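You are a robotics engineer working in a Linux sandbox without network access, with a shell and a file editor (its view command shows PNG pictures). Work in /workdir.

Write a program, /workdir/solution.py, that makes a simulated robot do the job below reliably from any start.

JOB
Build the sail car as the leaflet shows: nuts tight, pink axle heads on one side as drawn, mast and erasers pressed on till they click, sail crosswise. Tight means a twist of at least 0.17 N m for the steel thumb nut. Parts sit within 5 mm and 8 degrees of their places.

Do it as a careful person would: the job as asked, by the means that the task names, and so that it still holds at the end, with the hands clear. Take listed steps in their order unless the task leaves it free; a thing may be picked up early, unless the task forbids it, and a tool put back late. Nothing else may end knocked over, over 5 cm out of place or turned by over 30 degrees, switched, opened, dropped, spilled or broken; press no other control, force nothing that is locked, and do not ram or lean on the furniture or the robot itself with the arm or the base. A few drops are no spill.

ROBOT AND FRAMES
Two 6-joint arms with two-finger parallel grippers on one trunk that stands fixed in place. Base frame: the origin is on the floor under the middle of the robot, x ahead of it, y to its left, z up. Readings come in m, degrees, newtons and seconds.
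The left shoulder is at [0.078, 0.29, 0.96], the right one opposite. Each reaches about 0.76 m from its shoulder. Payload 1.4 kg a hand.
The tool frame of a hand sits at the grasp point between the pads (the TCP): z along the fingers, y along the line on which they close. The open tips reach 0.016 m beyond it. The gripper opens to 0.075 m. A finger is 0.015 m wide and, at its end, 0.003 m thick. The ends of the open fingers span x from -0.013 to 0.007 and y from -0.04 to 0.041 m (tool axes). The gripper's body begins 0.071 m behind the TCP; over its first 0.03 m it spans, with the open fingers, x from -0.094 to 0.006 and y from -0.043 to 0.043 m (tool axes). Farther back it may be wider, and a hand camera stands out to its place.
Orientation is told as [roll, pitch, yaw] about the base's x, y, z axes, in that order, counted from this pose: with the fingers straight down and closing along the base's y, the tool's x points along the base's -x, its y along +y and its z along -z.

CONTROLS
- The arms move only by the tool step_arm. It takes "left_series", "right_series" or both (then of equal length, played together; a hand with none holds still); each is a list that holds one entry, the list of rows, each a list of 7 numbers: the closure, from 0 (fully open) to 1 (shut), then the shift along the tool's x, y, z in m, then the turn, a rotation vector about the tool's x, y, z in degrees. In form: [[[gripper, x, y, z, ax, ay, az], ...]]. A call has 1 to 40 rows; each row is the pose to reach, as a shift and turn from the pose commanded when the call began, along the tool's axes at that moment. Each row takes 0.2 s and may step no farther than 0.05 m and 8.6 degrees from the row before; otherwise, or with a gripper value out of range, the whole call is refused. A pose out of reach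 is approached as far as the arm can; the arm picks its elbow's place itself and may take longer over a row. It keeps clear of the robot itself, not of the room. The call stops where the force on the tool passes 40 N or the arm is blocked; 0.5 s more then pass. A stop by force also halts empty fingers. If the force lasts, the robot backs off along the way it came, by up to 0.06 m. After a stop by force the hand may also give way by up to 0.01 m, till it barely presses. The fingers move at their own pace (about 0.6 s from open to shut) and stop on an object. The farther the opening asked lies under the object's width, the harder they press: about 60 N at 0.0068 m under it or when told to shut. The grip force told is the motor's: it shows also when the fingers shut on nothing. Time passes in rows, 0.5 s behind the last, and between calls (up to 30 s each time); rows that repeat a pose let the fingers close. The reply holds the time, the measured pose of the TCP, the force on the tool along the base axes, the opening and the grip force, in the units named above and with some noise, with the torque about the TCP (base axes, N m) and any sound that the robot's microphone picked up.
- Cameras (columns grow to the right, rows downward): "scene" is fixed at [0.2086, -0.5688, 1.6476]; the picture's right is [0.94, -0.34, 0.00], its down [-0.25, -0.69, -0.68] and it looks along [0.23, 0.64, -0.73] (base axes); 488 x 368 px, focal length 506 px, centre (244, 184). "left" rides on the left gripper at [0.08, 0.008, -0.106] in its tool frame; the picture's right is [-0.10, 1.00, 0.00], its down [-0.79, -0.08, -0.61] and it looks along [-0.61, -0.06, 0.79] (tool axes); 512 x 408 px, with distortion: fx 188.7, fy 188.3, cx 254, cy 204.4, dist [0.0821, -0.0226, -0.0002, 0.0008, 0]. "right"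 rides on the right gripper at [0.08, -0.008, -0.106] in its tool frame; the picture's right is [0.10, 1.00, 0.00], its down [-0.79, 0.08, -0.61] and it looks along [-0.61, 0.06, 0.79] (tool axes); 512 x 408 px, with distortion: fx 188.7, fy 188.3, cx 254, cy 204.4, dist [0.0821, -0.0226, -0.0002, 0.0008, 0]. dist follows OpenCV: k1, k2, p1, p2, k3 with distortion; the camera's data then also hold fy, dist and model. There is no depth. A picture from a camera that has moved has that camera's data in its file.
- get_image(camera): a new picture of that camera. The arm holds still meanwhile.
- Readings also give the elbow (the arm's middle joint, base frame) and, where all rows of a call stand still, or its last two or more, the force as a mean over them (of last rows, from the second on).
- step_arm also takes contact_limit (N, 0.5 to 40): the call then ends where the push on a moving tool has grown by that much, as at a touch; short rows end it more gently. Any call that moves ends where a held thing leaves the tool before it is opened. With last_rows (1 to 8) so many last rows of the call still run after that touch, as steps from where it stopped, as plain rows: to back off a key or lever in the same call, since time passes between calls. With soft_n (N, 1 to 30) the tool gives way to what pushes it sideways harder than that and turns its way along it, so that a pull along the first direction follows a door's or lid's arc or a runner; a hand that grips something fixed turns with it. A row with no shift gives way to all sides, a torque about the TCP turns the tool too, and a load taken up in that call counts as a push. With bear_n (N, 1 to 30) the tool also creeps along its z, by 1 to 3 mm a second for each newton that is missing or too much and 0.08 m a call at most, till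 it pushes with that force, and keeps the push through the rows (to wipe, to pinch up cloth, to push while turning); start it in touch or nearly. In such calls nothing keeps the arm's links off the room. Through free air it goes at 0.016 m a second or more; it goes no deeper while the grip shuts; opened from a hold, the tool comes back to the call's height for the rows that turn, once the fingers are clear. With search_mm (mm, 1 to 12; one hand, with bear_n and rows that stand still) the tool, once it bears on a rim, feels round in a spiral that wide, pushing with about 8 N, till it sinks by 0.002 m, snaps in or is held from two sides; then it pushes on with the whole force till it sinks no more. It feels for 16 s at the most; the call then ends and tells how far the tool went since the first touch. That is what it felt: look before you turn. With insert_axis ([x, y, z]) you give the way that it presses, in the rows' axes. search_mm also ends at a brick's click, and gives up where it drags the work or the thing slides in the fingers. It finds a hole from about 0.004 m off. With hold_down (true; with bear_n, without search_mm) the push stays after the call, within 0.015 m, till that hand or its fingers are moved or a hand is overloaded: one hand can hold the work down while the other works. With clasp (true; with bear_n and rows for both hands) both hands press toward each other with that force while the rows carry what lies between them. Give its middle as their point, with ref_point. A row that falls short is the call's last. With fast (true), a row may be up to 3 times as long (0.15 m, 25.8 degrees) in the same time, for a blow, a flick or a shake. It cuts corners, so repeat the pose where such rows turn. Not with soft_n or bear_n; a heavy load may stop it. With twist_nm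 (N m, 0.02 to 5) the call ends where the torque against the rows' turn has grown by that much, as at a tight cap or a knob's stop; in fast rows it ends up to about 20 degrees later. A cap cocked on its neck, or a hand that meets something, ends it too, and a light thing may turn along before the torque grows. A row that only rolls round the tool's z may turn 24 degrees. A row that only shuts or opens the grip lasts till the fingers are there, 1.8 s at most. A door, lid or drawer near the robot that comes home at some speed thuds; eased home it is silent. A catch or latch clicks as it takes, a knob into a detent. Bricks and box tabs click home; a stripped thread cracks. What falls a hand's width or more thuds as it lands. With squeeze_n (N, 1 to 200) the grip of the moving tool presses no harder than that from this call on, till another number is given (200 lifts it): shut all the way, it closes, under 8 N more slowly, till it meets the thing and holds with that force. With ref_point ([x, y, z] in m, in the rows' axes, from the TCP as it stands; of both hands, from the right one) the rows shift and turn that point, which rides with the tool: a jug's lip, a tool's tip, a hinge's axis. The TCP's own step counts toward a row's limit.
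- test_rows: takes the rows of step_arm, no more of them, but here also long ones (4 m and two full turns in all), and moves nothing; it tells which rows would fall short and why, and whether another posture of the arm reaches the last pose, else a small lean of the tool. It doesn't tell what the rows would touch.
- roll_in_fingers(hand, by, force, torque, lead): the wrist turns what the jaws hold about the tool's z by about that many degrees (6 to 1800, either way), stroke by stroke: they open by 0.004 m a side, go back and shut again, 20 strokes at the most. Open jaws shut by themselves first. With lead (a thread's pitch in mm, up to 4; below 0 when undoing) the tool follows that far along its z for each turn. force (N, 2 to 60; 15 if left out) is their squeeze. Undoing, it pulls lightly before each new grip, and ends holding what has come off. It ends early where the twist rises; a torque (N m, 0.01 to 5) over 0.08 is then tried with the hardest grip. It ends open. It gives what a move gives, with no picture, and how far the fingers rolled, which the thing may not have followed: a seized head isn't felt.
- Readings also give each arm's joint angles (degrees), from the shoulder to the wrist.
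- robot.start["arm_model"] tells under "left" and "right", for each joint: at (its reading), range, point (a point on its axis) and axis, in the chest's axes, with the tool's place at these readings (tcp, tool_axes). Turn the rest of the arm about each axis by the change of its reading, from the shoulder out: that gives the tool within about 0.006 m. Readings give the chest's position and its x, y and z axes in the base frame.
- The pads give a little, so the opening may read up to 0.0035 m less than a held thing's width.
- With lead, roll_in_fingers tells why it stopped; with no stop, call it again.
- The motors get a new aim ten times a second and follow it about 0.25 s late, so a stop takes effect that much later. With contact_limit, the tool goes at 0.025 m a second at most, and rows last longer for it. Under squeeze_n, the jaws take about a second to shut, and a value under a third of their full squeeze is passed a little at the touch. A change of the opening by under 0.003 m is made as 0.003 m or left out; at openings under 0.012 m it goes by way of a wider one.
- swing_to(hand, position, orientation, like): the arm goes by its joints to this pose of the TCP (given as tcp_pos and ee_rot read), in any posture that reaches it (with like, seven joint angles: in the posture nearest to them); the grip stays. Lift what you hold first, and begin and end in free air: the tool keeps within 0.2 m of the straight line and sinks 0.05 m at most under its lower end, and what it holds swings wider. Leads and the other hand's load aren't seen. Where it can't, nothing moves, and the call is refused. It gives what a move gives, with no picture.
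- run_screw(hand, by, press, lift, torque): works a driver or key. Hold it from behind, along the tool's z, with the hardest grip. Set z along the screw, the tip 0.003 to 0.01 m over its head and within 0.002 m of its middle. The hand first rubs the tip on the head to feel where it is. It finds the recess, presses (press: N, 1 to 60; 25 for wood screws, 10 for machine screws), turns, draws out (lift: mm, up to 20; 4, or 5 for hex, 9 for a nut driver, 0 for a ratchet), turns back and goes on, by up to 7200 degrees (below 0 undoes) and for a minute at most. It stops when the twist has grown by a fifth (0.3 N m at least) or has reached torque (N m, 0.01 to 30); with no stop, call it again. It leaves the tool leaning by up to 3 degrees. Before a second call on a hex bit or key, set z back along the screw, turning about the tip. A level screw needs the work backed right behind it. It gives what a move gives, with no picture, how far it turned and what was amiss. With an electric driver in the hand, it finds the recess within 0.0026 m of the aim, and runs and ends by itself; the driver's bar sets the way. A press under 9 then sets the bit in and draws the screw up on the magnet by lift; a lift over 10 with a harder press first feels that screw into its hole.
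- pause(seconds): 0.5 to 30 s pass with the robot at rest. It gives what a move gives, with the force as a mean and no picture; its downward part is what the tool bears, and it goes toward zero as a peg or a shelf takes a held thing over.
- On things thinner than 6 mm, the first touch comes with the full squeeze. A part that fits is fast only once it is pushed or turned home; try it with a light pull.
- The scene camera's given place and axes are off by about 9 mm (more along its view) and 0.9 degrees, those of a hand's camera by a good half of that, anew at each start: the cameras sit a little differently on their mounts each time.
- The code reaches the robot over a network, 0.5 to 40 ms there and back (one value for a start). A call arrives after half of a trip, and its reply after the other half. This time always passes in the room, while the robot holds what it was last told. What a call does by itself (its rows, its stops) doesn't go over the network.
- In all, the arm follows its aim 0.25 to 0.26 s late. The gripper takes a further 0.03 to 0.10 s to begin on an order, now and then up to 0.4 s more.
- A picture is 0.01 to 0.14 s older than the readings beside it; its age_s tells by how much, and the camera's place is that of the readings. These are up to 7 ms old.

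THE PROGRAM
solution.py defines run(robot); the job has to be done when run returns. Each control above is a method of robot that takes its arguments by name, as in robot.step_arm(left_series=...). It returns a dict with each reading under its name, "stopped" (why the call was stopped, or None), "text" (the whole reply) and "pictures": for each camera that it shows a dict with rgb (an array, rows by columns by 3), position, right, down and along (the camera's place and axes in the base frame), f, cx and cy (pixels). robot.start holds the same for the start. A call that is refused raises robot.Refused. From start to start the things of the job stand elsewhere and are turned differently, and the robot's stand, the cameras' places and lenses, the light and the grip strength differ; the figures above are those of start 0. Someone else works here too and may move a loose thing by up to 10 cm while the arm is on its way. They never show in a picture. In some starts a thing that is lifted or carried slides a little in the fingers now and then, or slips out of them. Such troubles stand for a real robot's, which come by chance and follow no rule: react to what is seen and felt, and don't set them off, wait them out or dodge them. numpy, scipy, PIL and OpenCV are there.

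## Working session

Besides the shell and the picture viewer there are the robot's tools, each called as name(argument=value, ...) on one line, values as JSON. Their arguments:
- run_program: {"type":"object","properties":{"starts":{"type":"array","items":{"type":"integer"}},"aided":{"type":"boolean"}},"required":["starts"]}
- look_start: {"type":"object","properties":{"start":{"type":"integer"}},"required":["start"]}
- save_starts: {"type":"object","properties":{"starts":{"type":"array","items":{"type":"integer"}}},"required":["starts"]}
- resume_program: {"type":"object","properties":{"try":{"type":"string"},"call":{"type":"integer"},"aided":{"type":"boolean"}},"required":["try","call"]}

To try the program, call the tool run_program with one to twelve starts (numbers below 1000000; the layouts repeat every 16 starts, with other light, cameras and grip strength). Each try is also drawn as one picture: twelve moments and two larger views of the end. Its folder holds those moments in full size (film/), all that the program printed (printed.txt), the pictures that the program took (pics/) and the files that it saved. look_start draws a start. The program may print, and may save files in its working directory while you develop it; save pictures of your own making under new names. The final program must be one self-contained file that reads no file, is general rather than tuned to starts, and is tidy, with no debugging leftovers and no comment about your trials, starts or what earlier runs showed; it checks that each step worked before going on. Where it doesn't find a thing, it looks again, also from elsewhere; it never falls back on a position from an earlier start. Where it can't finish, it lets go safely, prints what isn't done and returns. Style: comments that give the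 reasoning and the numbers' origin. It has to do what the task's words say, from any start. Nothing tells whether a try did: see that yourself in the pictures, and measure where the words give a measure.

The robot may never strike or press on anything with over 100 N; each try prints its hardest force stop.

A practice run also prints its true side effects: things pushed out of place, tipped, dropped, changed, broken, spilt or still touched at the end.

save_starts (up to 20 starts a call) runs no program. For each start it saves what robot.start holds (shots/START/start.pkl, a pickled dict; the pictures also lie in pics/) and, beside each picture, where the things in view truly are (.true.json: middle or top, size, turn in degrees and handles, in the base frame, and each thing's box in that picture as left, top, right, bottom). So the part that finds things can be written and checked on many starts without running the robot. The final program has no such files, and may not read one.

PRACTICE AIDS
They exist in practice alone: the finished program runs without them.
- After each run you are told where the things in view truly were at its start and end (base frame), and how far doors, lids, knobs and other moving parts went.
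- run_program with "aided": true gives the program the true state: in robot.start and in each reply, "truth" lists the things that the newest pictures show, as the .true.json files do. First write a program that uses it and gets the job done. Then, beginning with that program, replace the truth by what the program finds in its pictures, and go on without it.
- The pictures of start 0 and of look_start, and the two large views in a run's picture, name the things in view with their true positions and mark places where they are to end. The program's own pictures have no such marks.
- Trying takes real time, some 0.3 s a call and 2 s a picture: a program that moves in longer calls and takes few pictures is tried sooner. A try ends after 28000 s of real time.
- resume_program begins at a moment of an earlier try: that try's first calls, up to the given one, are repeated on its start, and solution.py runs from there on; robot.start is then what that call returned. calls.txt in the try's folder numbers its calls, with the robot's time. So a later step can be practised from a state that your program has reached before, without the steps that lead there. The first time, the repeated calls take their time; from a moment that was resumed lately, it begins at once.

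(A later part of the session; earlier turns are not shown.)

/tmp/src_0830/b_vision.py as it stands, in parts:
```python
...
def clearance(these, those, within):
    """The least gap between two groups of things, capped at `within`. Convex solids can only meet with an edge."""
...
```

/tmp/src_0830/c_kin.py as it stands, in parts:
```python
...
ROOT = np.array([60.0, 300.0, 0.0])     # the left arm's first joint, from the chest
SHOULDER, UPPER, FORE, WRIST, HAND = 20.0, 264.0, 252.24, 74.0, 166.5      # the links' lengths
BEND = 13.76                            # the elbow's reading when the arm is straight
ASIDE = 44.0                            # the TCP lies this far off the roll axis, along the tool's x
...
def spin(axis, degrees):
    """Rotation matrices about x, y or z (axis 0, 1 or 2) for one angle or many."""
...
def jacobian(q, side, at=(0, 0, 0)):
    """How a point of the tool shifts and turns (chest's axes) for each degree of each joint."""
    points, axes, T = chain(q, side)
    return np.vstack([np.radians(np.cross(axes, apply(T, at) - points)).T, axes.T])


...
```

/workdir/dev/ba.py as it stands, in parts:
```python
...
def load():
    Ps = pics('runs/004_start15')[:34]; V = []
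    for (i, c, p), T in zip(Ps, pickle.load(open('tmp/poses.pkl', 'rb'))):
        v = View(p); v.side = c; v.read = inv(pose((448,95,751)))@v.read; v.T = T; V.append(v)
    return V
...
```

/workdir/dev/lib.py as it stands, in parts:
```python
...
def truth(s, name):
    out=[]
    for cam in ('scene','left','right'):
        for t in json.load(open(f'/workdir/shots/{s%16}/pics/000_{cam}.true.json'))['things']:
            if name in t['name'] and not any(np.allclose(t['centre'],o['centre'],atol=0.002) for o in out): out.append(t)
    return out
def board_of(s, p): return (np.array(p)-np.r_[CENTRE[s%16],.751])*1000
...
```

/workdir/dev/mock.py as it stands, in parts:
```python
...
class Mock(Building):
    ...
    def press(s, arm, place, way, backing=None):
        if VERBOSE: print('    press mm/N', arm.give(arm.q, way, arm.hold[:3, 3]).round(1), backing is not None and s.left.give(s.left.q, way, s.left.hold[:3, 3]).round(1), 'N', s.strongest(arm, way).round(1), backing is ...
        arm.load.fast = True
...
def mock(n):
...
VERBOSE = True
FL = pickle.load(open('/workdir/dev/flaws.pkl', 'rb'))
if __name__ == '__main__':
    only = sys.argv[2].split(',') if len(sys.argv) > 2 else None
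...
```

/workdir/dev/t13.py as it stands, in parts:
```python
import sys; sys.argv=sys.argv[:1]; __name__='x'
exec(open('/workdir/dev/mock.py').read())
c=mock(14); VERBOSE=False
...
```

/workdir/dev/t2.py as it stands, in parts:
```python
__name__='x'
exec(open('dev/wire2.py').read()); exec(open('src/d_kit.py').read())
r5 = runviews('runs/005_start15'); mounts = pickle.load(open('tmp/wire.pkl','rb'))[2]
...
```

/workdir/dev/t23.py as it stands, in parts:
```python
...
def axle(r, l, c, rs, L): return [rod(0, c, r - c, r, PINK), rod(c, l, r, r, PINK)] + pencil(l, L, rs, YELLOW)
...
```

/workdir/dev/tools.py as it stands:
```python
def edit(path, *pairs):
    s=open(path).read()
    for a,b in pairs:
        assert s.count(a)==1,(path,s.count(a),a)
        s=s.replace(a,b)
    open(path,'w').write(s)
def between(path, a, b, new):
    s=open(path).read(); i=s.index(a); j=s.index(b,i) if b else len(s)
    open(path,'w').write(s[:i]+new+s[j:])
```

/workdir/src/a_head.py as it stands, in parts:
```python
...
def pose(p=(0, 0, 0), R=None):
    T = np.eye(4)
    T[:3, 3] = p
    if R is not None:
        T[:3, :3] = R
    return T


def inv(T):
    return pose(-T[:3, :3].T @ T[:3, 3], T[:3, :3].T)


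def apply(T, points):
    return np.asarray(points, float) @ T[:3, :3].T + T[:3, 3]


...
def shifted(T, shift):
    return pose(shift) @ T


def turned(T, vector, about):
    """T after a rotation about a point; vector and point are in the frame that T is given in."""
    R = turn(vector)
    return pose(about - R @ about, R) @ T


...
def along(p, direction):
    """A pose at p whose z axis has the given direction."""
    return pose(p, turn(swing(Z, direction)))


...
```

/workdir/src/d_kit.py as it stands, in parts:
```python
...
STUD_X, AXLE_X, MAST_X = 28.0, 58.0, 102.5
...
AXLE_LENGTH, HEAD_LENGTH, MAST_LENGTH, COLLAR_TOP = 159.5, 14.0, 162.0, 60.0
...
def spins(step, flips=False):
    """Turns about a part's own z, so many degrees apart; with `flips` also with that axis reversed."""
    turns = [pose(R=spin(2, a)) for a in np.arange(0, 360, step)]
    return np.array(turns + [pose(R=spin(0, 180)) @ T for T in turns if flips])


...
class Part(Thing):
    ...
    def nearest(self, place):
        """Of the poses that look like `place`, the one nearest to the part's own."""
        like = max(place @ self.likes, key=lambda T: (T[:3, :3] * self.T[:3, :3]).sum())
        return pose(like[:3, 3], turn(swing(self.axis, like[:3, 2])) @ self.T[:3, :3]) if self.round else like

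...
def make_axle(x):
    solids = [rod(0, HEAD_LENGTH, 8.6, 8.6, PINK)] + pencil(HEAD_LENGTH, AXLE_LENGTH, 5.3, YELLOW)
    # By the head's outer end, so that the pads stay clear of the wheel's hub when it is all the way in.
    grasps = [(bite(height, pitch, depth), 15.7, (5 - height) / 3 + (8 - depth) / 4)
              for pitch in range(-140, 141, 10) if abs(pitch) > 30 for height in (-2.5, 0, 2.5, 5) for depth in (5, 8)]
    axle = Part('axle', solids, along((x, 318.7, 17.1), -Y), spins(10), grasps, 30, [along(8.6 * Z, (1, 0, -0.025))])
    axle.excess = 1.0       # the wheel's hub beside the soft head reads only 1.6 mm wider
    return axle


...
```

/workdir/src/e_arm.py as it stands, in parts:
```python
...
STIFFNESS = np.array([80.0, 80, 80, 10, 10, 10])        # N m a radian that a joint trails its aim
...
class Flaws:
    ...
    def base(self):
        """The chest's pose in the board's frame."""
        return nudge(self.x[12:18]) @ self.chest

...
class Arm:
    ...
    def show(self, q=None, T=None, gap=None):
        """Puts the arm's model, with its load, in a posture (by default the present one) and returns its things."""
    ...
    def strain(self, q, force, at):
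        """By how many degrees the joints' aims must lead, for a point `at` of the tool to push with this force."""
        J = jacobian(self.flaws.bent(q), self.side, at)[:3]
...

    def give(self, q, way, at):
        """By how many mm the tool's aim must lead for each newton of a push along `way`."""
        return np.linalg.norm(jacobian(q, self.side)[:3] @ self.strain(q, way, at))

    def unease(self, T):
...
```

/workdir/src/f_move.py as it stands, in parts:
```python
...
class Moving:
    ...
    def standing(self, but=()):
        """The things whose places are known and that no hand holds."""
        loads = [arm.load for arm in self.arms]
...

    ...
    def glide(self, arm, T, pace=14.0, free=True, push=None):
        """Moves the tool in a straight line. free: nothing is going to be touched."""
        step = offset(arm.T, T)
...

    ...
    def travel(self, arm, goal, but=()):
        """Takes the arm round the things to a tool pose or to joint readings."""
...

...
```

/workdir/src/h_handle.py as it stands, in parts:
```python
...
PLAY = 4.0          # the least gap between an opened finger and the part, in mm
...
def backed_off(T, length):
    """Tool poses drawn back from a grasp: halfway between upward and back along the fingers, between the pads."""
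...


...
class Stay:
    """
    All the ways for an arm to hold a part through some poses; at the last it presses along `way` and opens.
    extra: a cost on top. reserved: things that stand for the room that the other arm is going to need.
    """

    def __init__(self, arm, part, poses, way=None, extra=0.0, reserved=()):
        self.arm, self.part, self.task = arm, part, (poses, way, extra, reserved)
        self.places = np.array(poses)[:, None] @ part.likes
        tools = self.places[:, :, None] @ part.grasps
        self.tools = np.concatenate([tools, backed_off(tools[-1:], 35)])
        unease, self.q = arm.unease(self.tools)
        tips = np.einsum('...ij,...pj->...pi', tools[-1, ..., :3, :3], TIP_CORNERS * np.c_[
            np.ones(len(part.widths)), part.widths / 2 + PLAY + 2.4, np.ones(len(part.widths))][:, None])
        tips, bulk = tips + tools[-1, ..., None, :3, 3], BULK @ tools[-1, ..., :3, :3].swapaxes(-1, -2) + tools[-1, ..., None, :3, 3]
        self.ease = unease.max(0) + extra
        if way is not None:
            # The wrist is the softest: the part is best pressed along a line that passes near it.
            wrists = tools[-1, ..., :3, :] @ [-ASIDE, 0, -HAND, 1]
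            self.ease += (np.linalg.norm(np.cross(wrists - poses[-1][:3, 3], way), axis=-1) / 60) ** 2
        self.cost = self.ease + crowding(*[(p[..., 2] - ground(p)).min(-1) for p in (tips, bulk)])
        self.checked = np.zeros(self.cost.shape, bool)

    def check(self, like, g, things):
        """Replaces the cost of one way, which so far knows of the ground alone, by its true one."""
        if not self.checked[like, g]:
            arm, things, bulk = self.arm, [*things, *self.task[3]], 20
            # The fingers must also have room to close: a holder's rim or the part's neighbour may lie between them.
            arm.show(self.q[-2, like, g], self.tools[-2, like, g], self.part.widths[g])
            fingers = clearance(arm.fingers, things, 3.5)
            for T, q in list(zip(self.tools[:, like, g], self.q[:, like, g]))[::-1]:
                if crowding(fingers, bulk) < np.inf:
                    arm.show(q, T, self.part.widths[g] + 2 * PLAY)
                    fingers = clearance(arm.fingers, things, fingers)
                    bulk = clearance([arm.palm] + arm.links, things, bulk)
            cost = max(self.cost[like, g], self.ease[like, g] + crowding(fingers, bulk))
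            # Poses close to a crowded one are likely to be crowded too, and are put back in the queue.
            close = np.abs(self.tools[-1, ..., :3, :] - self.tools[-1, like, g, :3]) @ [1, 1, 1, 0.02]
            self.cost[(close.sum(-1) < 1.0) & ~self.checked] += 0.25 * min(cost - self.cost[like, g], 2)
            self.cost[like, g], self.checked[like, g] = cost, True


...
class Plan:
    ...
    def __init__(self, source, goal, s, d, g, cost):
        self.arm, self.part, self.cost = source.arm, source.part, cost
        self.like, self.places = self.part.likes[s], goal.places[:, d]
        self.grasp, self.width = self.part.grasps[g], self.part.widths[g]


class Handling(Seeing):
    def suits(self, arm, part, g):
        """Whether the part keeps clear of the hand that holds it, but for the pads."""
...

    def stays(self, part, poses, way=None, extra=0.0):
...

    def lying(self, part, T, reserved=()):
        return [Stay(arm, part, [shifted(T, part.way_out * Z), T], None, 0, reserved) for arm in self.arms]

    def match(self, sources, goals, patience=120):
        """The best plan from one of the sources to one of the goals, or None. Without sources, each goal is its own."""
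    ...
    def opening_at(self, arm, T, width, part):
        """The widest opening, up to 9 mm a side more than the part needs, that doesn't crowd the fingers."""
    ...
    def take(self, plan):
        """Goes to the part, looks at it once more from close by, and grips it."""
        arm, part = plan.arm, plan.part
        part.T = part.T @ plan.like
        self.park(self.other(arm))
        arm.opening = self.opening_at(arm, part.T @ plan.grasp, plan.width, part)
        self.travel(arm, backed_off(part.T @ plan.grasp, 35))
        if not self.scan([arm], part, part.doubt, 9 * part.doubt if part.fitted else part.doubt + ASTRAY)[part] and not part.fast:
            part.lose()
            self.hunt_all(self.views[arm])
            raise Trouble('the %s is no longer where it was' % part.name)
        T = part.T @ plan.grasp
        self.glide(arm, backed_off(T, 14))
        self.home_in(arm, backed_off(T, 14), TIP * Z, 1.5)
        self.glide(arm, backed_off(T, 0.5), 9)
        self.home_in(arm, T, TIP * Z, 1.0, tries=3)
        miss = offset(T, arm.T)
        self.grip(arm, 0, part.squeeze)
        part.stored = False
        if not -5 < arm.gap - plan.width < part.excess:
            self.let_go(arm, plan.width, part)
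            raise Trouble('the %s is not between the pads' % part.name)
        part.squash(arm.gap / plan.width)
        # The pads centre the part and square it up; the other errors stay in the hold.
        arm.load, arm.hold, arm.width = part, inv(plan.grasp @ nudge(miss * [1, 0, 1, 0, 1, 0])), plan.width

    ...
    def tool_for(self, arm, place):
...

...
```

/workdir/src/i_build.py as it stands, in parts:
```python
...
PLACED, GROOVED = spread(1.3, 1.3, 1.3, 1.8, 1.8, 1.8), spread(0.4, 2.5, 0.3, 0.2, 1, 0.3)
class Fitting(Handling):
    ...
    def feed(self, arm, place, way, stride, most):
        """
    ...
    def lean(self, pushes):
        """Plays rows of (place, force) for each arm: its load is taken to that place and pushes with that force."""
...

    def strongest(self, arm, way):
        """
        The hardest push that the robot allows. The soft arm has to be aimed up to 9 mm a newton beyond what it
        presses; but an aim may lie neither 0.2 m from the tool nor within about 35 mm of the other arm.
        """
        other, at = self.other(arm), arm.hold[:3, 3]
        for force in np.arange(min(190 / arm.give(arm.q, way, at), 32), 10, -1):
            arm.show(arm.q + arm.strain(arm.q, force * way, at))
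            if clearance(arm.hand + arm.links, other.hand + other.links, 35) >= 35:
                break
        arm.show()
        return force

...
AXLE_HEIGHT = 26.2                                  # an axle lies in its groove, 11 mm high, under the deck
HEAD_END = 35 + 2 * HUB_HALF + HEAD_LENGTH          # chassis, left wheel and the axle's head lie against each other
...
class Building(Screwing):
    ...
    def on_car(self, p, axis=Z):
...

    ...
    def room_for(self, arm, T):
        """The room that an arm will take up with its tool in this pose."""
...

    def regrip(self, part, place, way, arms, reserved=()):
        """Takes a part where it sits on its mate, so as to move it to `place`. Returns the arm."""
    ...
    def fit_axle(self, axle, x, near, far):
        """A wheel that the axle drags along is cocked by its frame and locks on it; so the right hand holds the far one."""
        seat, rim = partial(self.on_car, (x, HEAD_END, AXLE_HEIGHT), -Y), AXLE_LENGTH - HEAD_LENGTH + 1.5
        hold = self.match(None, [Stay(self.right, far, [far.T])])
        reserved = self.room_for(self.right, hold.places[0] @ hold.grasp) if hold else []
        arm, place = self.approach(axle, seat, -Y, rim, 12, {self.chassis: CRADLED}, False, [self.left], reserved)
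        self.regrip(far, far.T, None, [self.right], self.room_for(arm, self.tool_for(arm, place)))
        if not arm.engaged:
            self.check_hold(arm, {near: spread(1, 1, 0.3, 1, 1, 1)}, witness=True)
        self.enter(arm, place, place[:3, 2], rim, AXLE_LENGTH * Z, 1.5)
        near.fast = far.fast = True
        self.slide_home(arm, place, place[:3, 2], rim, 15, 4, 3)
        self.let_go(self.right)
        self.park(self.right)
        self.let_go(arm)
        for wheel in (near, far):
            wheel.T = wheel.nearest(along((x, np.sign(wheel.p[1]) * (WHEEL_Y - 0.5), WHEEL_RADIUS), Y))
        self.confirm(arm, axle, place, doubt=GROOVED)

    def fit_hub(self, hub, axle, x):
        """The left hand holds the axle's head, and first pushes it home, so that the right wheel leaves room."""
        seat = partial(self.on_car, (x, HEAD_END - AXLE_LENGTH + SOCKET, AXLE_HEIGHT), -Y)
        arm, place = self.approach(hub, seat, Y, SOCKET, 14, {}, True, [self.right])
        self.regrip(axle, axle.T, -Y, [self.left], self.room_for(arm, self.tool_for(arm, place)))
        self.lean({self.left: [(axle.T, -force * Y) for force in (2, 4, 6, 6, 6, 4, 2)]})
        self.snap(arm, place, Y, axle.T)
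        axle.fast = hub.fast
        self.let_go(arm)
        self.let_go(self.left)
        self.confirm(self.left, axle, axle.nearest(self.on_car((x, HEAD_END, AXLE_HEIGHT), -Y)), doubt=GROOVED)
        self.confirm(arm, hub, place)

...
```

```bash
cd /workdir && python - <<'E'
exec(open('dev/tools.py').read())
edit('src/i_build.py',("""        \"\"\"A wheel that the axle drags along is cocked by its frame and locks on it; so the right hand holds the far one.\"\"\"
        seat, rim = partial(self.on_car, (x, HEAD_END, AXLE_HEIGHT), -Y), AXLE_LENGTH - HEAD_LENGTH + 1.5
""","""        \"\"\"
        A wheel that the axle drags along is cocked by its frame and locks on it; so the right hand holds the far
        one. The last 5 mm, for which the fingers need another grasp, are left till the eraser goes on.
        \"\"\"
        seat, rim = partial(self.on_car, (x, HEAD_END + 5, AXLE_HEIGHT), -Y), AXLE_LENGTH - HEAD_LENGTH - 3.5
"""),
("""        self.regrip(axle, axle.T, -Y, [self.left], self.room_for(arm, self.tool_for(arm, place)))
        self.lean({self.left: [(axle.T, -force * Y) for force in (2, 4, 6, 6, 6, 4, 2)]})
""","""        home = self.on_car((x, HEAD_END, AXLE_HEIGHT), -Y)
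        self.regrip(axle, home, -Y, [self.left], self.room_for(arm, self.tool_for(arm, place)))
        self.feed(self.left, axle.nearest(home), -Y, 8, 4)
        self.lean({self.left: [(axle.T, -force * Y) for force in (2, 4, 6, 6, 6, 4, 2)]})
"""),
("axle.nearest(self.on_car((x, HEAD_END, AXLE_HEIGHT), -Y)), doubt=GROOVED)","axle.nearest(home), doubt=GROOVED)"))
edit('src/d_kit.py',("spins(10), grasps, 30, [along(8.6","spins(10), grasps, 40, [along(8.6"))
E
cat > /tmp/mk2.sh <<'E'
cd /workdir
(timeout 560 python dev/mock.py "range(16,24)" $1 > /tmp/m1.txt 2>&1 &  timeout 560 python dev/mock.py "range(24,32)" $1 > /tmp/m2.txt 2>&1; wait)
cat /tmp/m1.txt /tmp/m2.txt | python -c "
import sys,re
for l in sys.stdin:
    if l.startswith('LAYOUT'): print('\n'+' '.join(l.split()[1:3]),end=': ')
    elif 'FAIL' in l or 'Error' in l: print(l.strip(),end=' | ')
    elif ' cost ' in l: print(re.sub(r' src.*','',l.strip()).replace(' cost','').replace('left','L').replace('right','R').replace(' eraser',''),end=' | ')
    elif 'mm/N' in l: print('N'+l.split(' N')[1].rstrip().replace(' False',''),end=' | ')
print()"
E
bash /tmp/mk2.sh hub,axle
```

```text
16 0: axle L 2.8 | wheel R 0.3 | axle L 3.3 | wheel R 10.3 | hub R 10.9 | axle L 16.5 | N 30.7 32 | hub R 12.8 | axle L 16.9 | N 30.1 25 | 
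17 1: axle L 2.8 | wheel R 0.2 | axle L 3.2 | wheel R 7.4 | hub R 11.4 | axle L 17.0 | N 28 32 | hub R 11.2 | axle L 16.5 | N 31.7 27 | 
18 2: axle L 2.8 | wheel R 0.2 | axle L 3.3 | wheel R 11.3 | hub R 11.0 | axle L 16.9 | N 24.7 32 | hub R 12.2 | axle L 16.8 | N 30.2 25 | 
19 3: axle L 3.3 | wheel R 2.5 | axle L 3.2 | wheel R 8.0 | hub R 10.9 | axle L 16.5 | N 25.7 32 | hub R 13.0 | axle L 16.9 | N 20.8 21 | 
20 4: axle L 1.1 | wheel R 0.1 | axle L 1.1 | wheel R 0.5 | hub R 10.8 | axle L 18.3 | N 32 32 | hub R 10.1 | axle L 17.4 | N 32 29 | 
21 5: axle L 2.0 | wheel R 0.1 | axle L 1.6 | wheel R 0.6 | hub R 10.7 | axle L 16.9 | N 32 32 | hub R 10.7 | axle L 16.7 | N 32 32 | 
22 6: axle L 2.7 | wheel R 0.3 | axle L 2.3 | wheel R 2.9 | hub R 10.8 | axle L 17.0 | N 23.6 32 | hub R 13.0 | axle L 16.6 | N 22.5 25 | 
23 7: axle L 2.6 | wheel R 0.2 | axle L 1.9 | wheel R 2.1 | hub R 10.4 | axle L 16.7 | N 32 32 | hub R 10.4 | axle L 16.8 | N 31.9 27 | 
24 8: axle L 1.6 | wheel R 0.1 | axle L 1.3 | wheel R 0.1 | hub R 8.8 | axle L 18.4 | N 32 32 | hub R 10.2 | axle L 16.8 | N 32 32 | 
25 9: axle L 3.4 | wheel R 7.0 | axle L 2.1 | wheel R 2.1 | hub R 11.4 | axle L 16.8 | N 28 32 | hub R 11.2 | axle L 16.7 | N 32 27 | FAIL the mast eraser no way to take the mast eraser to its place | 
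26 10: axle L 2.4 | wheel R 0.2 | axle L 1.7 | wheel R 2.0 | hub R 11.3 | axle L 16.7 | N 32 32 | hub R 11.0 | axle L 16.9 | N 32 27 | 
27 11: axle L 1.3 | wheel R 0.1 | axle L 1.2 | wheel R 0.5 | hub R 11.3 | axle L 17.3 | N 32 32 | hub R 10.3 | axle L 16.8 | N 32 29 | 
28 12: axle L 2.8 | wheel R 0.3 | axle L 3.3 | wheel R 12.5 | hub R 11.0 | axle L 16.9 | N 25.6 32 | hub R 11.9 | axle L 16.9 | N 30.1 25 | 
29 13: axle L 2.7 | wheel R 0.3 | axle L 2.4 | wheel R 2.8 | hub R 10.8 | axle L 17.0 | N 23.6 32 | hub R 13.0 | axle L 16.6 | N 22.5 25 | 
30 14: axle L 3.1 | wheel R 7.3 | axle L 3.6 | wheel R 9.5 | hub R 10.7 | axle L 16.8 | N 20.2 32 | hub R 12.9 | axle L 16.0 | N 20.6 25 | 
31 15: axle L 2.5 | wheel R 0.3 | axle L 2.3 | wheel R 3.0 | hub R 10.8 | axle L 16.8 | N 23.4 32 | hub R 13.0 | axle L 16.3 | N 22.0 25 | 
```

```bash
cd /workdir && timeout 300 python dev/mock.py "[25, 9, 41]" "room,mast eraser" | sed 's/  */ /g' | cut -c1-180; python - <<'E'
exec(open('/workdir/dev/lib.py').read())
for n in range(16): print(n, np.round(board_of(n, truth(n,'orange')[0]['centre'])), [np.round(board_of(n,t['centre'])) for t in truth(n,'nut')])
E
```

```text
LAYOUT 25 9 (0.498, 0.045)
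 making room cpu 2.4 sim 0
 FAIL the mast eraser no way to take the mast eraser to its place
 the mast eraser cpu 2.1 sim 0
total cpu 17 sim 522
LAYOUT 9 9 (0.498, 0.045)
 making room cpu 2.6 sim 0
 FAIL the mast eraser no way to take the mast eraser to its place
 the mast eraser cpu 2.1 sim 0
total cpu 33 sim 514
LAYOUT 41 9 (0.498, 0.045)
 making room cpu 2.3 sim 0
 FAIL the mast eraser no way to take the mast eraser to its place
 the mast eraser cpu 2.1 sim 0
total cpu 50 sim 520
0 [-15. -75.   8.] [array([-141.,   23.,    7.]), array([-159.,  -38.,    1.])]
1 [40. 75.  8.] [array([-125.,  105.,    7.]), array([-123.,   60.,    7.])]
2 [ 53. -79.   8.] [array([-138.,  -32.,    7.]), array([-160.,  -79.,   -1.])]
3 [  50. -112.    8.] [array([-129.,    0.,    7.]), array([-121.,   59.,    7.])]
4 [-79. -78.   8.] [array([-120.,   39.,    7.]), array([-125., -115.,    7.])]
5 [-87. -73.   8.] [array([-159.,   97.,    0.]), array([-145., -116.,    7.])]
6 [ 75. 120.   8.] [array([-131.,   33.,    7.]), array([-159.,  -31.,   -2.])]
7 [-48. -86.   8.] [array([-129.,   23.,    7.]), array([-124.,  -35.,    7.])]
8 [98. 79.  8.] [array([-145.,   82.,    7.]), array([-125., -115.,    7.])]
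9 [145. -67.   8.] [array([-137.,   84.,    7.]), array([-125.,  -35.,    7.])]
10 [75. 77.  8.] [array([-125.,  105.,    7.]), array([-138.,    0.,    7.])]
11 [ 23. -66.   8.] [array([-136.,   25.,    7.]), array([-125., -115.,    7.])]
12 [  84. -148.    8.] [array([-121.,   28.,    7.]), array([-141.,  -73.,    7.])]
13 [163. -27.   3.] [array([-147.,  -73.,    7.]), array([-181.,   24.,   -4.])]
14 [-115.   -4.    8.] [array([-159.,   31.,    0.]), array([-123.,  -60.,    7.])]
15 [115.  59.   8.] [array([-132.,   51.,    7.]), array([-131.,  -14.,    7.])]
```

```bash
cd /workdir && cat > /tmp/d2.py <<'E'
import sys; sys.argv=['x']
src=open('/workdir/dev/mock.py').read().replace("if __name__ == '__main__':","if False:")
exec(src)
c=mock(9); VERBOSE=False
cap=c.cap
st=c.lying(cap,cap.T)
for s in st:
    print(s.arm.name, np.isfinite(s.ease).sum(), np.isfinite(s.cost).sum(), s.cost.min())
    order=np.argsort(s.cost,axis=None)[:6]
    for i in order:
        like,g=np.unravel_index(i,s.cost.shape); arm=s.arm
        if s.cost[like,g]==np.inf: break
        th=c.standing([cap])
        for k in range(3):
            arm.show(s.q[k, like, g], s.tools[k, like, g], 24.5)
            b=sorted((round(float(clearance(arm.fingers,[t],4)),1),t.name) for t in th)[:1]
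            d=sorted((round(float(clearance([arm.palm]+arm.links,[t],20)),1),t.name) for t in th)[:1]
            print(' ',g,k,'z',np.round(s.tools[-2,like,g][:3,2],2),'ease %.1f cost %.1f'%(s.ease[like,g],s.cost[like,g]),c.suits(arm,cap,g),b,d) if k==1 else None
p=c.match(st,c.lying(cap,cap.T)); print(p and p.cost)
E
timeout 300 python /tmp/d2.py
```

```text
left 135 23 0.33301030952126115
  63 1 z [ 0.68 -0.35 -0.64] ease 0.3 cost 0.3 True [(4.0, 'axle')] [(-8.1, 'chassis')]
  64 1 z [ 0.68 -0.35 -0.64] ease 0.3 cost 0.4 True [(3.0, 'board')] [(-8.7, 'chassis')]
  65 1 z [ 0.68 -0.35 -0.64] ease 0.4 cost 0.5 True [(1.5, 'board')] [(-8.0, 'chassis')]
  63 1 z [ 0.73 -0.25 -0.64] ease 0.6 cost 0.6 True [(4.0, 'axle')] [(-8.7, 'chassis')]
  60 1 z [ 0.68 -0.35 -0.64] ease 0.6 cost 0.6 True [(4.0, 'axle')] [(-8.1, 'chassis')]
  63 1 z [ 0.64 -0.45 -0.62] ease 0.2 cost 0.6 True [(0.6, 'chassis')] [(-8.0, 'chassis')]
right 411 7 2.640982343529558
  63 1 z [ 0.77 -0.15 -0.62] ease 0.4 cost 2.6 True [(1.6, 'board')] [(-8.3, 'chassis')]
  60 1 z [ 0.77 -0.15 -0.62] ease 0.5 cost 2.7 True [(1.6, 'board')] [(-8.4, 'board')]
  63 1 z [ 0.73 -0.25 -0.64] ease 3.3 cost 3.3 True [(4.0, 'axle')] [(-8.1, 'chassis')]
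  57 1 z [ 0.67 -0.07 -0.74] ease 1.9 cost 3.5 True [(1.6, 'board')] [(-3.8, 'chassis')]
  54 1 z [ 0.67 -0.07 -0.74] ease 2.2 cost 3.8 True [(1.6, 'board')] [(-3.3, 'chassis')]
  64 1 z [ 0.73 -0.25 -0.64] ease 3.3 cost 3.9 True [(2.5, 'board')] [(-8.1, 'chassis')]
None
```

```bash
cd /workdir && python - <<'E'
exec(open('dev/tools.py').read())
edit('src/h_handle.py',
("""    extra: a cost on top. reserved: things that stand for the room that the other arm is going to need.
    \"\"\"

    def __init__(self, arm, part, poses, way=None, extra=0.0, reserved=()):
        self.arm, self.part, self.task = arm, part, (poses, way, extra, reserved)
        self.places = np.array(poses)[:, None] @ part.likes
""","""    extra: a cost on top. reserved: things that stand for the room that the other arm is going to need.
    skew: the pads close so many degrees askew, from farther out, and turn the part square to them.
    \"\"\"

    def __init__(self, arm, part, poses, way=None, extra=0.0, reserved=(), skew=0):
        self.arm, self.part, self.task, self.skew = arm, part, (poses, way, extra, reserved), skew
        self.places = np.array([turned(T, skew * Z, apply(T, part.middle)) for T in poses])[:, None] @ part.likes
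        self.openings = part.widths + 2 * PLAY + abs(skew) / 3
"""),
("""            np.ones(len(part.widths)), part.widths / 2 + PLAY + 2.4, np.ones(len(part.widths))][:, None])""",
 """            np.ones(len(part.widths)), self.openings / 2 + 2.4, np.ones(len(part.widths))][:, None])"""),
("arm.show(q, T, self.part.widths[g] + 2 * PLAY)","arm.show(q, T, self.openings[g])"),
("""        self.grasp, self.width = self.part.grasps[g], self.part.widths[g]
""","""        self.grasp, self.width, self.skew = self.part.grasps[g], self.part.widths[g], source.skew

    def tool(self):
        \"\"\"The tool's pose for taking the part where it is now.\"\"\"
        return turned(self.part.T @ self.grasp, self.skew * Z, self.part.centre)
"""),
("""        return [Stay(arm, part, [shifted(T, part.way_out * Z), T], None, 0, reserved) for arm in self.arms]
""","""        \"\"\"The stays of a part that lies in this pose. Only the mast's eraser is light, short and loose enough to be taken askew.\"\"\"
        skews = (0, -20, 20) if part is self.cap and T is part.T else (0,)
        return [Stay(arm, part, [shifted(T, part.way_out * Z), T], None, abs(skew) / 4, reserved, skew)
                for arm in self.arms for skew in skews]
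"""),
("""        arm.opening = self.opening_at(arm, part.T @ plan.grasp, plan.width, part)
        self.travel(arm, backed_off(part.T @ plan.grasp, 35))""","""        arm.opening = self.opening_at(arm, plan.tool(), plan.width + abs(plan.skew) / 3, part)
        self.travel(arm, backed_off(plan.tool(), 35))"""),
("""        T = part.T @ plan.grasp
        self.glide(arm, backed_off(T, 14))""","""        T = plan.tool()
        self.glide(arm, backed_off(T, 14))"""))
E
grep -n "def turned" -A6 src/a_head.py; timeout 300 python dev/mock.py "[25, 9, 41]" "room,mast eraser" | sed 's/  */ /g' | cut -c1-180
```

```text
67:def turned(T, vector, about):
68-    """T after a rotation about a point; vector and point are in the frame that T is given in."""
69-    R = turn(vector)
70-    return pose(about - R @ about, R) @ T
71-
72-
73-def angle(a, b):
LAYOUT 25 9 (0.498, 0.045)
 making room cpu 3.5 sim 0
 FAIL the mast eraser no way to take the mast eraser to its place
 the mast eraser cpu 2.7 sim 0
total cpu 19 sim 522
LAYOUT 9 9 (0.498, 0.045)
 mast eraser right cost 14.2 src z[ 0.62 -0.19 -0.76] dst z[ 0.62 0.21 -0.75] at [ 16. -91. 8.] q[ 33. 41. 106. -8. 100. -4.] g [14. 0. 24.]
 making room cpu 4.1 sim 19
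 mast eraser left cost 7.8 src z[ 0.51 0.12 -0.85] dst z[ 0.75 -0.43 -0.5 ] at [102. -0. 152.] q[24. 34. 93. -6. 85. -3.] g [-12. 0. 20.]
 press mm/N 11.0 False N 17.2 False
 the mast eraser cpu 1.5 sim 27
total cpu 36 sim 563
LAYOUT 41 9 (0.498, 0.045)
 making room cpu 3.6 sim 0
 FAIL the mast eraser no way to take the mast eraser to its place
 the mast eraser cpu 3.0 sim 0
total cpu 55 sim 520
```

```bash
cd /workdir && cat > /tmp/d3.py <<'E'
import sys; sys.argv=['x']
src=open('/workdir/dev/mock.py').read().replace("if __name__ == '__main__':","if False:")
exec(src)
for n in (16,17,20,21,22,24,30):
    c=mock(n); out=''
    for part,z in ((c.cap,152),(c.mast,17)):
        top=c.on_car((MAST_X,0,z))
        for s in c.stays(part,[top],-Z):
            idx=np.argwhere(np.isfinite(s.cost)); r=[]
            for like,g in idx[::max(1,len(idx)//400)]:
                r.append((s.arm.give(s.q[0,like,g],-Z,inv(part.grasps[g])[:3,3]), s.cost[like,g], s.tools[0,like,g][2,2]))
            r=np.array(r)
            if len(r):
                a,b=r[r[:,0].argmin()],r[r[:,1].argmin()]
                out+=' %s %s least give %s cheapest %s |'%(part.name[:6],s.arm.name[0],np.round(a,1),np.round(b,1))
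    print(n%16,out)
E
timeout 300 python /tmp/d3.py | sed 's/  */ /g'; grep -n "^UPPER\|^ROOT\|HAND\b.*=" src/c_kin.py | head -5
```

```text
0 mast e l least give [ 6.1 11.9 -0. ] cheapest [ 8.1 1.9 -0.8] | mast e r least give [ 8.5 11.6 -0. ] cheapest [12.1 4.9 -0.5] | mast l least give [ 6.2 11.4 -0. ] cheapest [ 7.1 0.8 -0.9] | mast r least give [ 8.6 11. -0. ] cheapest [11.1 4.1 -0.6] |
1 mast e l least give [ 6.4 12.2 -0. ] cheapest [ 8.6 2.2 -0.8] | mast e r least give [ 6.9 15.1 -0. ] cheapest [10.6 3.5 -0.6] | mast l least give [ 6.5 11. -0. ] cheapest [ 8.8 1.6 -0.8] | mast r least give [ 7. 13.8 -0. ] cheapest [10.7 2.9 -0.6] |
4 mast e l least give [ 7. 11.6 -0. ] cheapest [10.1 3.3 -0.6] | mast e r least give [ 6.8 11.7 -0. ] cheapest [10.1 3.3 -0.6] | mast l least give [ 7.1 10.4 -0. ] cheapest [ 9.1 1.9 -0.8] | mast r least give [ 6.9 10.6 -0. ] cheapest [ 9.1 1.7 -0.8] |
5 mast e l least give [ 6.1 10.9 -0. ] cheapest [ 8. 1.9 -0.8] | mast e r least give [ 7. 10.5 -0. ] cheapest [ 8.6 2.3 -0.8] | mast l least give [ 5.6 2.9 -0.9] cheapest [ 7. 0.6 -0.9] | mast r least give [ 6.3 11.8 -0. ] cheapest [ 8.9 1.6 -0.8] |
6 mast e l least give [ 5.2 12.1 -0. ] cheapest [ 7.8 1.9 -0.8] | mast e r least give [ 7.2 11.6 -0. ] cheapest [10.2 3.3 -0.6] | mast l least give [ 5. 2.9 -0.9] cheapest [ 5.4 0.3 -0.9] | mast r least give [ 7.3 10.4 -0. ] cheapest [ 9.1 2.5 -0.8] |
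8 mast e l least give [ 5.9 12.7 -0. ] cheapest [ 8.2 1.9 -0.8] | mast e r least give [ 5.9 12.2 -0. ] cheapest [ 8.2 1.9 -0.8] | mast l least give [ 6. 12.2 -0. ] cheapest [ 7.2 0.9 -0.9] | mast r least give [ 6. 11.7 -0. ] cheapest [ 7.2 0.7 -0.9] |
14 mast e l least give [ 4.9 7.7 -0.8] cheapest [ 7.4 1.9 -0.8] | mast e r least give [ 8.1 11.5 -0. ] cheapest [12. 4.9 -0.5] | mast l least give [ 4.2 3.9 -0.9] cheapest [ 5. 0.1 -0.9] | mast r least give [ 8.2 10.9 -0. ] cheapest [11. 3.5 -0.6] |
7:ROOT = np.array([60.0, 300.0, 0.0])     # the left arm's first joint, from the chest
8:SHOULDER, UPPER, FORE, WRIST, HAND = 20.0, 264.0, 252.24, 74.0, 166.5      # the links' lengths
33:                        WRIST * B[:, 2], HAND * C[:, 2]], axis=0)
```

```bash
cd /workdir && cat src/c_kin.py && sed -n 1,101p src/a_head.py | grep -n "^def \|^import\|^from" | tr '\n' ';'
```

```text
# ---------------------------------------------------------------------------------------------
# An arm's geometry, as robot.start["arm_model"] gives it. side is +1 (left) or -1 (right).
# ---------------------------------------------------------------------------------------------

ROOT = np.array([60.0, 300.0, 0.0])     # the left arm's first joint, from the chest
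SHOULDER, UPPER, FORE, WRIST, HAND = 20.0, 264.0, 252.24, 74.0, 166.5      # the links' lengths
BEND = 13.76                            # the elbow's reading when the arm is straight
ASIDE = 44.0                            # the TCP lies this far off the roll axis, along the tool's x
LOWEST = np.array([-148.0, -88, 2, -88, 2, -118])
HIGHEST = np.array([173.0, 118, 175, 88, 178, 118])
DOWN = np.diag([-1.0, 1.0, -1.0])       # the tool's axes at roll, pitch, yaw = 0


def spin(axis, degrees):
    """Rotation matrices about x, y or z (axis 0, 1 or 2) for one angle or many."""
    a, i, j = np.radians(degrees), (axis + 1) % 3, (axis + 2) % 3
    R = np.zeros(np.shape(a) + (3, 3))
    R[..., axis, axis] = 1
    R[..., i, i] = R[..., j, j] = np.cos(a)
    R[..., j, i], R[..., i, j] = np.sin(a), -np.sin(a)
    return R


def chain(q, side):
    """For six joint angles: a point on each joint's axis, those axes, and the tool's pose from the chest."""
    A = spin(2, -side * q[0])
    upper, fore, B = A @ spin(1, [q[1], q[1] + q[2] - BEND, q[1] + q[2] + q[3]])
    C = B @ spin(0, -side * (q[4] - 90))
    R = C @ spin(2, -side * q[5])
    points = np.cumsum([ROOT * [1, side, 1], SHOULDER * A[:, 0], UPPER * upper[:, 2], FORE * fore[:, 2],
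                        WRIST * B[:, 2], HAND * C[:, 2]], axis=0)
    axes = np.array([-side * Z, A[:, 1], A[:, 1], A[:, 1], -side * B[:, 0], -side * C[:, 2]])
    return points, axes, pose(points[5] + ASIDE * R[:, 0], R)


def jacobian(q, side, at=(0, 0, 0)):
    """How a point of the tool shifts and turns (chest's axes) for each degree of each joint."""
    points, axes, T = chain(q, side)
    return np.vstack([np.radians(np.cross(axes, apply(T, at) - points)).T, axes.T])


def solve_joints(T, side):
    """The joint angles for one tool pose or many (from the chest), and the reach to spare in mm."""
    R = T[..., :3, :3]
    w = T[..., :3, 3] - HAND * R[..., 2] - ASIDE * R[..., 0] - ROOT * [1, side, 1]
    bearing = np.degrees(np.arctan2(w[..., 1], w[..., 0]))
    M = spin(2, -bearing) @ R
    pitch = np.degrees(np.arctan2(M[..., 0, 2], M[..., 2, 2])) % 360
    lean = -np.degrees(np.arcsin(np.clip(M[..., 1, 2], -1, 1)))
    N = spin(0, -lean) @ spin(1, -pitch) @ M
    roll = np.degrees(np.arctan2(N[..., 1, 0], N[..., 0, 0]))
    out = np.hypot(w[..., 0], w[..., 1]) - SHOULDER - WRIST * np.sin(np.radians(pitch))
    up = w[..., 2] - WRIST * np.cos(np.radians(pitch))
    span = np.hypot(out, up)
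    bend = np.arccos(np.clip((span ** 2 - UPPER ** 2 - FORE ** 2) / (2 * UPPER * FORE), -1, 1))
    shoulder = np.degrees(np.arctan2(out, up) - np.arctan2(FORE * np.sin(bend), UPPER + FORE * np.cos(bend)))
    elbow = np.degrees(bend) + BEND
    q = np.stack([-side * bearing, shoulder, elbow, pitch - shoulder - elbow, 90 - side * lean, -side * roll], -1)
    return q, UPPER + FORE - span
1:import collections;2:import copy;3:import itertools;4:import re;5:from functools import partial;7:import cv2;8:import numpy as np;9:from scipy.linalg import block_diag;10:from scipy.sparse.csgraph import dijkstra;11:from scipy.spatial import ConvexHull, cKDTree;12:from scipy.spatial.transform import Rotation;21:def unit(v):;26:def turn(vector):;31:def turn_of(R):;36:def pose(p=(0, 0, 0), R=None):;44:def inv(T):;48:def apply(T, points):;52:def nudge(step):;57:def offset(A, B):;63:def shifted(T, shift):;67:def turned(T, vector, about):;73:def angle(a, b):;77:def swing(a, b):;85:def along(p, direction):;90:def rms(values):;94:def spread(*deviations):;99:def between(A, B, share):;
```

```bash
cd /workdir && python - <<'E'
exec(open('dev/tools.py').read())
between('src/c_kin.py','def chain(q, side):','def jacobian','''def skeleton(q, side):
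    """For one set of six joint angles or many: a point on each joint's axis, those axes, and the tool's place and axes."""
    q = np.moveaxis(q, -1, 0)
    A = spin(2, -side * q[0])
    upper, fore, B = A @ spin(1, [q[1], q[1] + q[2] - BEND, q[1] + q[2] + q[3]])
    C = B @ spin(0, -side * (q[4] - 90))
    R = C @ spin(2, -side * q[5])
    points = ROOT * [1, side, 1] + np.cumsum([0 * A[..., 0], SHOULDER * A[..., 0], UPPER * upper[..., 2],
                                              FORE * fore[..., 2], WRIST * B[..., 2], HAND * C[..., 2]], axis=0)
    axes = np.array([-side * A[..., 2], A[..., 1], A[..., 1], A[..., 1], -side * B[..., 0], -side * C[..., 2]])
    return points, axes, points[5] + ASIDE * R[..., 0], R


def chain(q, side):
    """For six joint angles: a point on each joint's axis, those axes, and the tool's pose from the chest."""
    points, axes, p, R = skeleton(q, side)
    return points, axes, pose(p, R)


''')
edit('src/e_arm.py',('''    def give(self, q, way, at):
        """By how many mm the tool's aim must lead for each newton of a push along `way`."""
        return np.linalg.norm(jacobian(q, self.side)[:3] @ self.strain(q, way, at))
''','''    def give(self, q, way, point):
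        """For one posture or many: by how many mm the tool's aim must lead for each newton of a push along `way` at the point."""
        (points, axes, tcp, _), base = skeleton(q, self.side), self.flaws.base
        torques = np.cross(axes, apply(inv(base), point) - points) @ (way @ base[:3, :3]) / 1000
        return np.linalg.norm(np.einsum('j...,j...i,j->...i', torques, np.cross(axes, tcp - points), 1 / STIFFNESS), axis=-1)
'''))
edit('src/h_handle.py',('''            # The wrist is the softest: the part is best pressed along a line that passes near it.
            wrists = tools[-1, ..., :3, :] @ [-ASIDE, 0, -HAND, 1]
            self.ease += (np.linalg.norm(np.cross(wrists - poses[-1][:3, 3], way), axis=-1) / 60) ** 2
''','''            # A click takes about 18 N, which an arm that gives more than 8 mm a newton can hardly bring up.
            give = arm.give(self.q[-2], way, poses[-1][:3, 3])
            self.ease += (give / 3) ** 2 + (2 * np.maximum(give - 8, 0)) ** 2
'''))
edit('src/i_build.py',("190 / arm.give(arm.q, way, at)","190 / arm.give(arm.q, way, arm.load.p)"))
edit('dev/mock.py',("arm.give(arm.q, way, arm.hold[:3, 3])","arm.give(arm.q, way, arm.load.p)"),("s.left.give(s.left.q, way, s.left.hold[:3, 3])","s.left.give(s.left.q, way, s.left.load.p)"))
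E
bash /tmp/mk2.sh hub,mast,room
```

```text
16 0: mast R 1.0 | hub R 7.9 | axle L 7.7 | N 19 21 | hub R 11.1 | axle L 10.4 | N 15.6 16 | mast L 9.3 | N 26.6 | mast L 7.3 | N 26.7 | 
17 1: mast L 1.5 | hub R 8.0 | axle L 8.5 | N 20 20 | hub R 10.3 | axle L 11.5 | N 14.2 11.3 | mast L 11.5 | N 23.7 | mast L 7.7 | N 28.0 | 
18 2: mast L 4.3 | hub R 7.9 | axle L 7.9 | N 19 21 | hub R 11.1 | axle L 10.7 | N 15.6 16 | mast L 9.4 | N 26.4 | mast L 7.1 | N 26.5 | 
19 3: mast L 2.0 | hub R 7.7 | axle L 8.0 | N 20 23 | hub R 10.9 | axle L 10.9 | N 15.9 15.9 | mast L 9.8 | N 26.1 | mast L 7.3 | N 27.3 | 
20 4: mast L 1.1 | hub R 7.7 | axle L 8.8 | N 17 11 | hub R 8.5 | axle L 11.8 | N 15 10.6 | mast R 12.0 | N 22.8 | mast R 8.6 | N 26.9 | 
21 5: mast L 1.3 | hub R 8.0 | axle L 7.4 | N 22 22 | hub R 9.1 | axle L 9.7 | N 16 16 | mast L 8.6 | N 28.6 | mast L 6.3 | N 30.6 | 
22 6: mast L 0.6 | hub R 8.0 | axle L 7.2 | N 22 25 | hub R 10.3 | axle L 9.4 | N 10.6 11 | mast L 7.4 | N 31.4 | mast L 5.8 | N 30.4 | 
23 7: mast R 0.7 | hub R 8.1 | axle L 8.2 | N 20 20 | hub R 9.3 | axle L 11.1 | N 13.8 11.3 | mast L 11.0 | N 24.6 | mast L 7.6 | N 27.6 | 
24 8: mast L 1.1 | hub R 6.6 | axle L 8.1 | N 32 25 | hub R 8.0 | axle L 10.5 | N 17 15 | mast R 8.8 | N 26.2 | mast L 7.4 | N 29.2 | 
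25 9: hub R 7.9 | axle L 8.2 | N 20 20 | hub R 10.1 | axle L 10.9 | N 13.9 11.5 | mast L 11.1 | N 24.3 | FAIL the mast eraser no way to take the mast eraser to its place | 
26 10: mast L 1.1 | hub R 7.9 | axle L 8.3 | N 20 20 | hub R 9.7 | axle L 11.2 | N 14 10.9 | mast L 11.0 | N 24.7 | mast L 8.0 | N 26.2 | 
27 11: mast R 1.5 | hub R 8.0 | axle L 9.2 | N 18 17 | hub R 8.7 | axle L 12.3 | N 15 10.9 | mast R 12.4 | N 22.7 | mast R 8.1 | N 27.2 | 
28 12: hub R 7.9 | axle L 8.0 | N 20 23 | hub R 11.2 | axle L 11.0 | N 13.2 11.6 | mast L 9.4 | N 26.3 | mast R 2.8 | mast L 7.6 | N 30.0 | 
29 13: mast L 6.1 | hub R 8.0 | axle L 7.3 | N 22 25 | hub R 10.2 | axle L 9.6 | N 10.8 11 | mast L 7.4 | N 31.2 | mast L 6.2 | N 30.3 | 
30 14: hub R 7.6 | axle L 6.8 | N 16 23 | hub R 10.6 | axle L 8.9 | N 10.9 11 | mast L 6.3 | N 32 | mast L 9.2 | N 29.4 | 
31 15: hub R 8.0 | axle L 7.3 | N 21 24 | hub R 10.4 | axle L 9.6 | N 10.4 11 | mast L 7.5 | N 32 | mast L 9.5 | N 30.9 | 
```

```bash
cd /workdir && python - <<'E'
exec(open('dev/tools.py').read())
edit('src/h_handle.py',('''            # A click takes about 18 N, which an arm that gives more than 8 mm a newton can hardly bring up.
            give = arm.give(self.q[-2], way, poses[-1][:3, 3])
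            self.ease += (give / 3) ** 2 + (2 * np.maximum(give - 8, 0)) ** 2
''','''            # The wrist is the softest: the part is best pressed along a line that passes near it. A click takes
            # about 18 N, which an arm that gives more than 8 mm a newton can hardly bring up.
            wrists = tools[-1, ..., :3, :] @ [-ASIDE, 0, -HAND, 1]
            self.ease += (np.linalg.norm(np.cross(wrists - poses[-1][:3, 3], way), axis=-1) / 60) ** 2
            self.ease += (2 * np.maximum(arm.give(self.q[-2], way, poses[-1][:3, 3]) - 8, 0)) ** 2
'''))
E
bash /tmp/mk2.sh hub,mast,room | sed 's/hub R [0-9.]* | axle L [0-9.]* |//g'
cat >> /tmp/d2.py <<'E'
E
sed -i 's/c=mock(9)/c=mock(25)/; s/print(s.arm.name,/print(s.arm.name, s.skew,/; s/\[:6\]/[:4]/' /tmp/d2.py; timeout 300 python /tmp/d2.py
```

```text
16 0: mast R 0.8 |  N 30.8 32 |  N 30.0 25 | mast L 7.7 | N 24.4 | mast L 4.9 | N 24.4 | 
17 1: mast L 2.1 |  N 28 32 |  N 31.3 27 | mast L 9.7 | N 24.0 | mast L 6.6 | N 23.0 | 
18 2: mast L 4.7 |  N 25.7 32 |  N 30.1 25 | mast L 7.7 | N 24.4 | mast L 4.9 | N 24.1 | 
19 3: mast R 2.3 |  N 25.1 32 |  N 20.9 21 | mast L 7.7 | N 24.0 | mast L 9.4 | N 24.5 | 
20 4: mast L 1.1 |  N 32 32 |  N 32 29 | mast R 6.9 | N 22.7 | mast R 8.7 | N 22.7 | 
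21 5: mast L 2.2 |  N 32 32 |  N 32 32 | mast R 5.0 | N 22.8 | mast L 6.3 | N 24.2 | 
22 6: mast L 1.1 |  N 23.9 32 |  N 22.6 25 | mast L 5.8 | N 23.8 | mast L 6.1 | N 24.5 | 
23 7: mast R 0.7 |  N 32 32 |  N 31.8 27 | mast L 9.6 | N 24.6 | mast L 6.1 | N 22.6 | 
24 8: mast L 0.6 |  N 32 32 |  N 32 32 | mast R 4.4 | N 27.1 | mast R 8.4 | N 24.6 | 
25 9:  N 28 32 |  N 31.9 27 | mast L 9.7 | N 24.6 | FAIL the mast eraser no way to take the mast eraser to its place | 
26 10: mast L 2.7 |  N 32 32 |  N 32 27 | mast L 10.2 | N 24.7 | mast L 6.6 | N 22.9 | 
27 11: mast R 2.1 |  N 32 32 |  N 32 29 | mast R 7.1 | N 22.6 | mast R 8.9 | N 22.3 | 
28 12:  N 24.9 32 |  N 30.2 25 | mast L 7.7 | N 24.1 | mast R 5.7 | mast L 5.0 | N 23.8 | 
29 13: mast L 5.0 |  N 24.0 32 |  N 21.8 25 | mast L 5.8 | N 23.8 | mast L 8.8 | N 24.6 | 
30 14:  N 20.2 32 |  N 20.5 25 | mast L 4.3 | N 25.4 | mast L 12.4 | N 30.2 | 
31 15:  N 23.0 32 |  N 22.4 25 | mast L 5.8 | N 24.5 | mast L 11.1 | N 25.6 | 
left 0 156 23 0.35062850439267446
  63 1 z [ 0.68 -0.35 -0.64] ease 0.4 cost 0.4 True [(4.0, 'axle')] [(-8.1, 'chassis')]
  64 1 z [ 0.68 -0.35 -0.64] ease 0.4 cost 0.4 True [(3.0, 'board')] [(-8.7, 'chassis')]
  65 1 z [ 0.68 -0.35 -0.64] ease 0.4 cost 0.5 True [(1.5, 'board')] [(-8.0, 'chassis')]
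  63 1 z [ 0.73 -0.25 -0.64] ease 0.6 cost 0.6 True [(4.0, 'axle')] [(-8.7, 'chassis')]
left -20 172 13 5.4133369966338805
  63 1 z [ 0.6  -0.48 -0.64] ease 5.4 cost 5.4 True [(4.0, 'axle')] [(-9.6, 'chassis')]
  60 1 z [ 0.6  -0.48 -0.64] ease 5.7 cost 5.7 True [(4.0, 'axle')] [(-12.1, 'chassis')]
  63 1 z [ 0.52 -0.56 -0.64] ease 6.3 cost 6.3 True [(4.0, 'axle')] [(-8.2, 'chassis')]
  64 1 z [ 0.52 -0.56 -0.64] ease 6.3 cost 6.3 True [(3.4, 'board')] [(-8.7, 'chassis')]
left 20 224 13 5.679803766256177
  60 1 z [ 0.75 -0.21 -0.62] ease 5.3 cost 5.7 True [(2.0, 'board')] [(-15.5, 'board')]
  61 1 z [ 0.75 -0.21 -0.62] ease 5.3 cost 6.0 True [(0.6, 'board')] [(-15.5, 'board')]
  63 1 z [ 0.76 -0.1  -0.64] ease 6.2 cost 6.2 True [(4.0, 'axle')] [(-15.4, 'board')]
  62 1 z [ 0.75 -0.21 -0.62] ease 5.3 cost 6.4 True [(0.2, 'board')] [(-15.3, 'board')]
right 0 413 7 2.6685013845150762
  63 1 z [ 0.77 -0.15 -0.62] ease 0.4 cost 2.7 True [(1.6, 'board')] [(-8.3, 'chassis')]
  60 1 z [ 0.77 -0.15 -0.62] ease 0.5 cost 2.7 True [(1.6, 'board')] [(-8.4, 'board')]
  63 1 z [ 0.73 -0.25 -0.64] ease 3.4 cost 3.4 True [(4.0, 'axle')] [(-8.1, 'chassis')]
  57 1 z [ 0.67 -0.07 -0.74] ease 1.9 cost 3.6 True [(1.6, 'board')] [(-3.8, 'chassis')]
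right -20 656 0 inf
right 20 265 11 5.157158126601258
  63 1 z [ 0.77  0.01 -0.64] ease 5.2 cost 5.2 True [(4.0, 'axle')] [(1.0, 'board')]
  60 1 z [ 0.77  0.01 -0.64] ease 5.2 cost 5.2 True [(4.0, 'axle')] [(1.3, 'board')]
  64 1 z [ 0.77  0.01 -0.64] ease 5.2 cost 6.1 True [(2.5, 'board')] [(0.8, 'board')]
  61 1 z [ 0.77  0.01 -0.64] ease 5.2 cost 6.1 True [(2.5, 'board')] [(1.1, 'board')]
None
```

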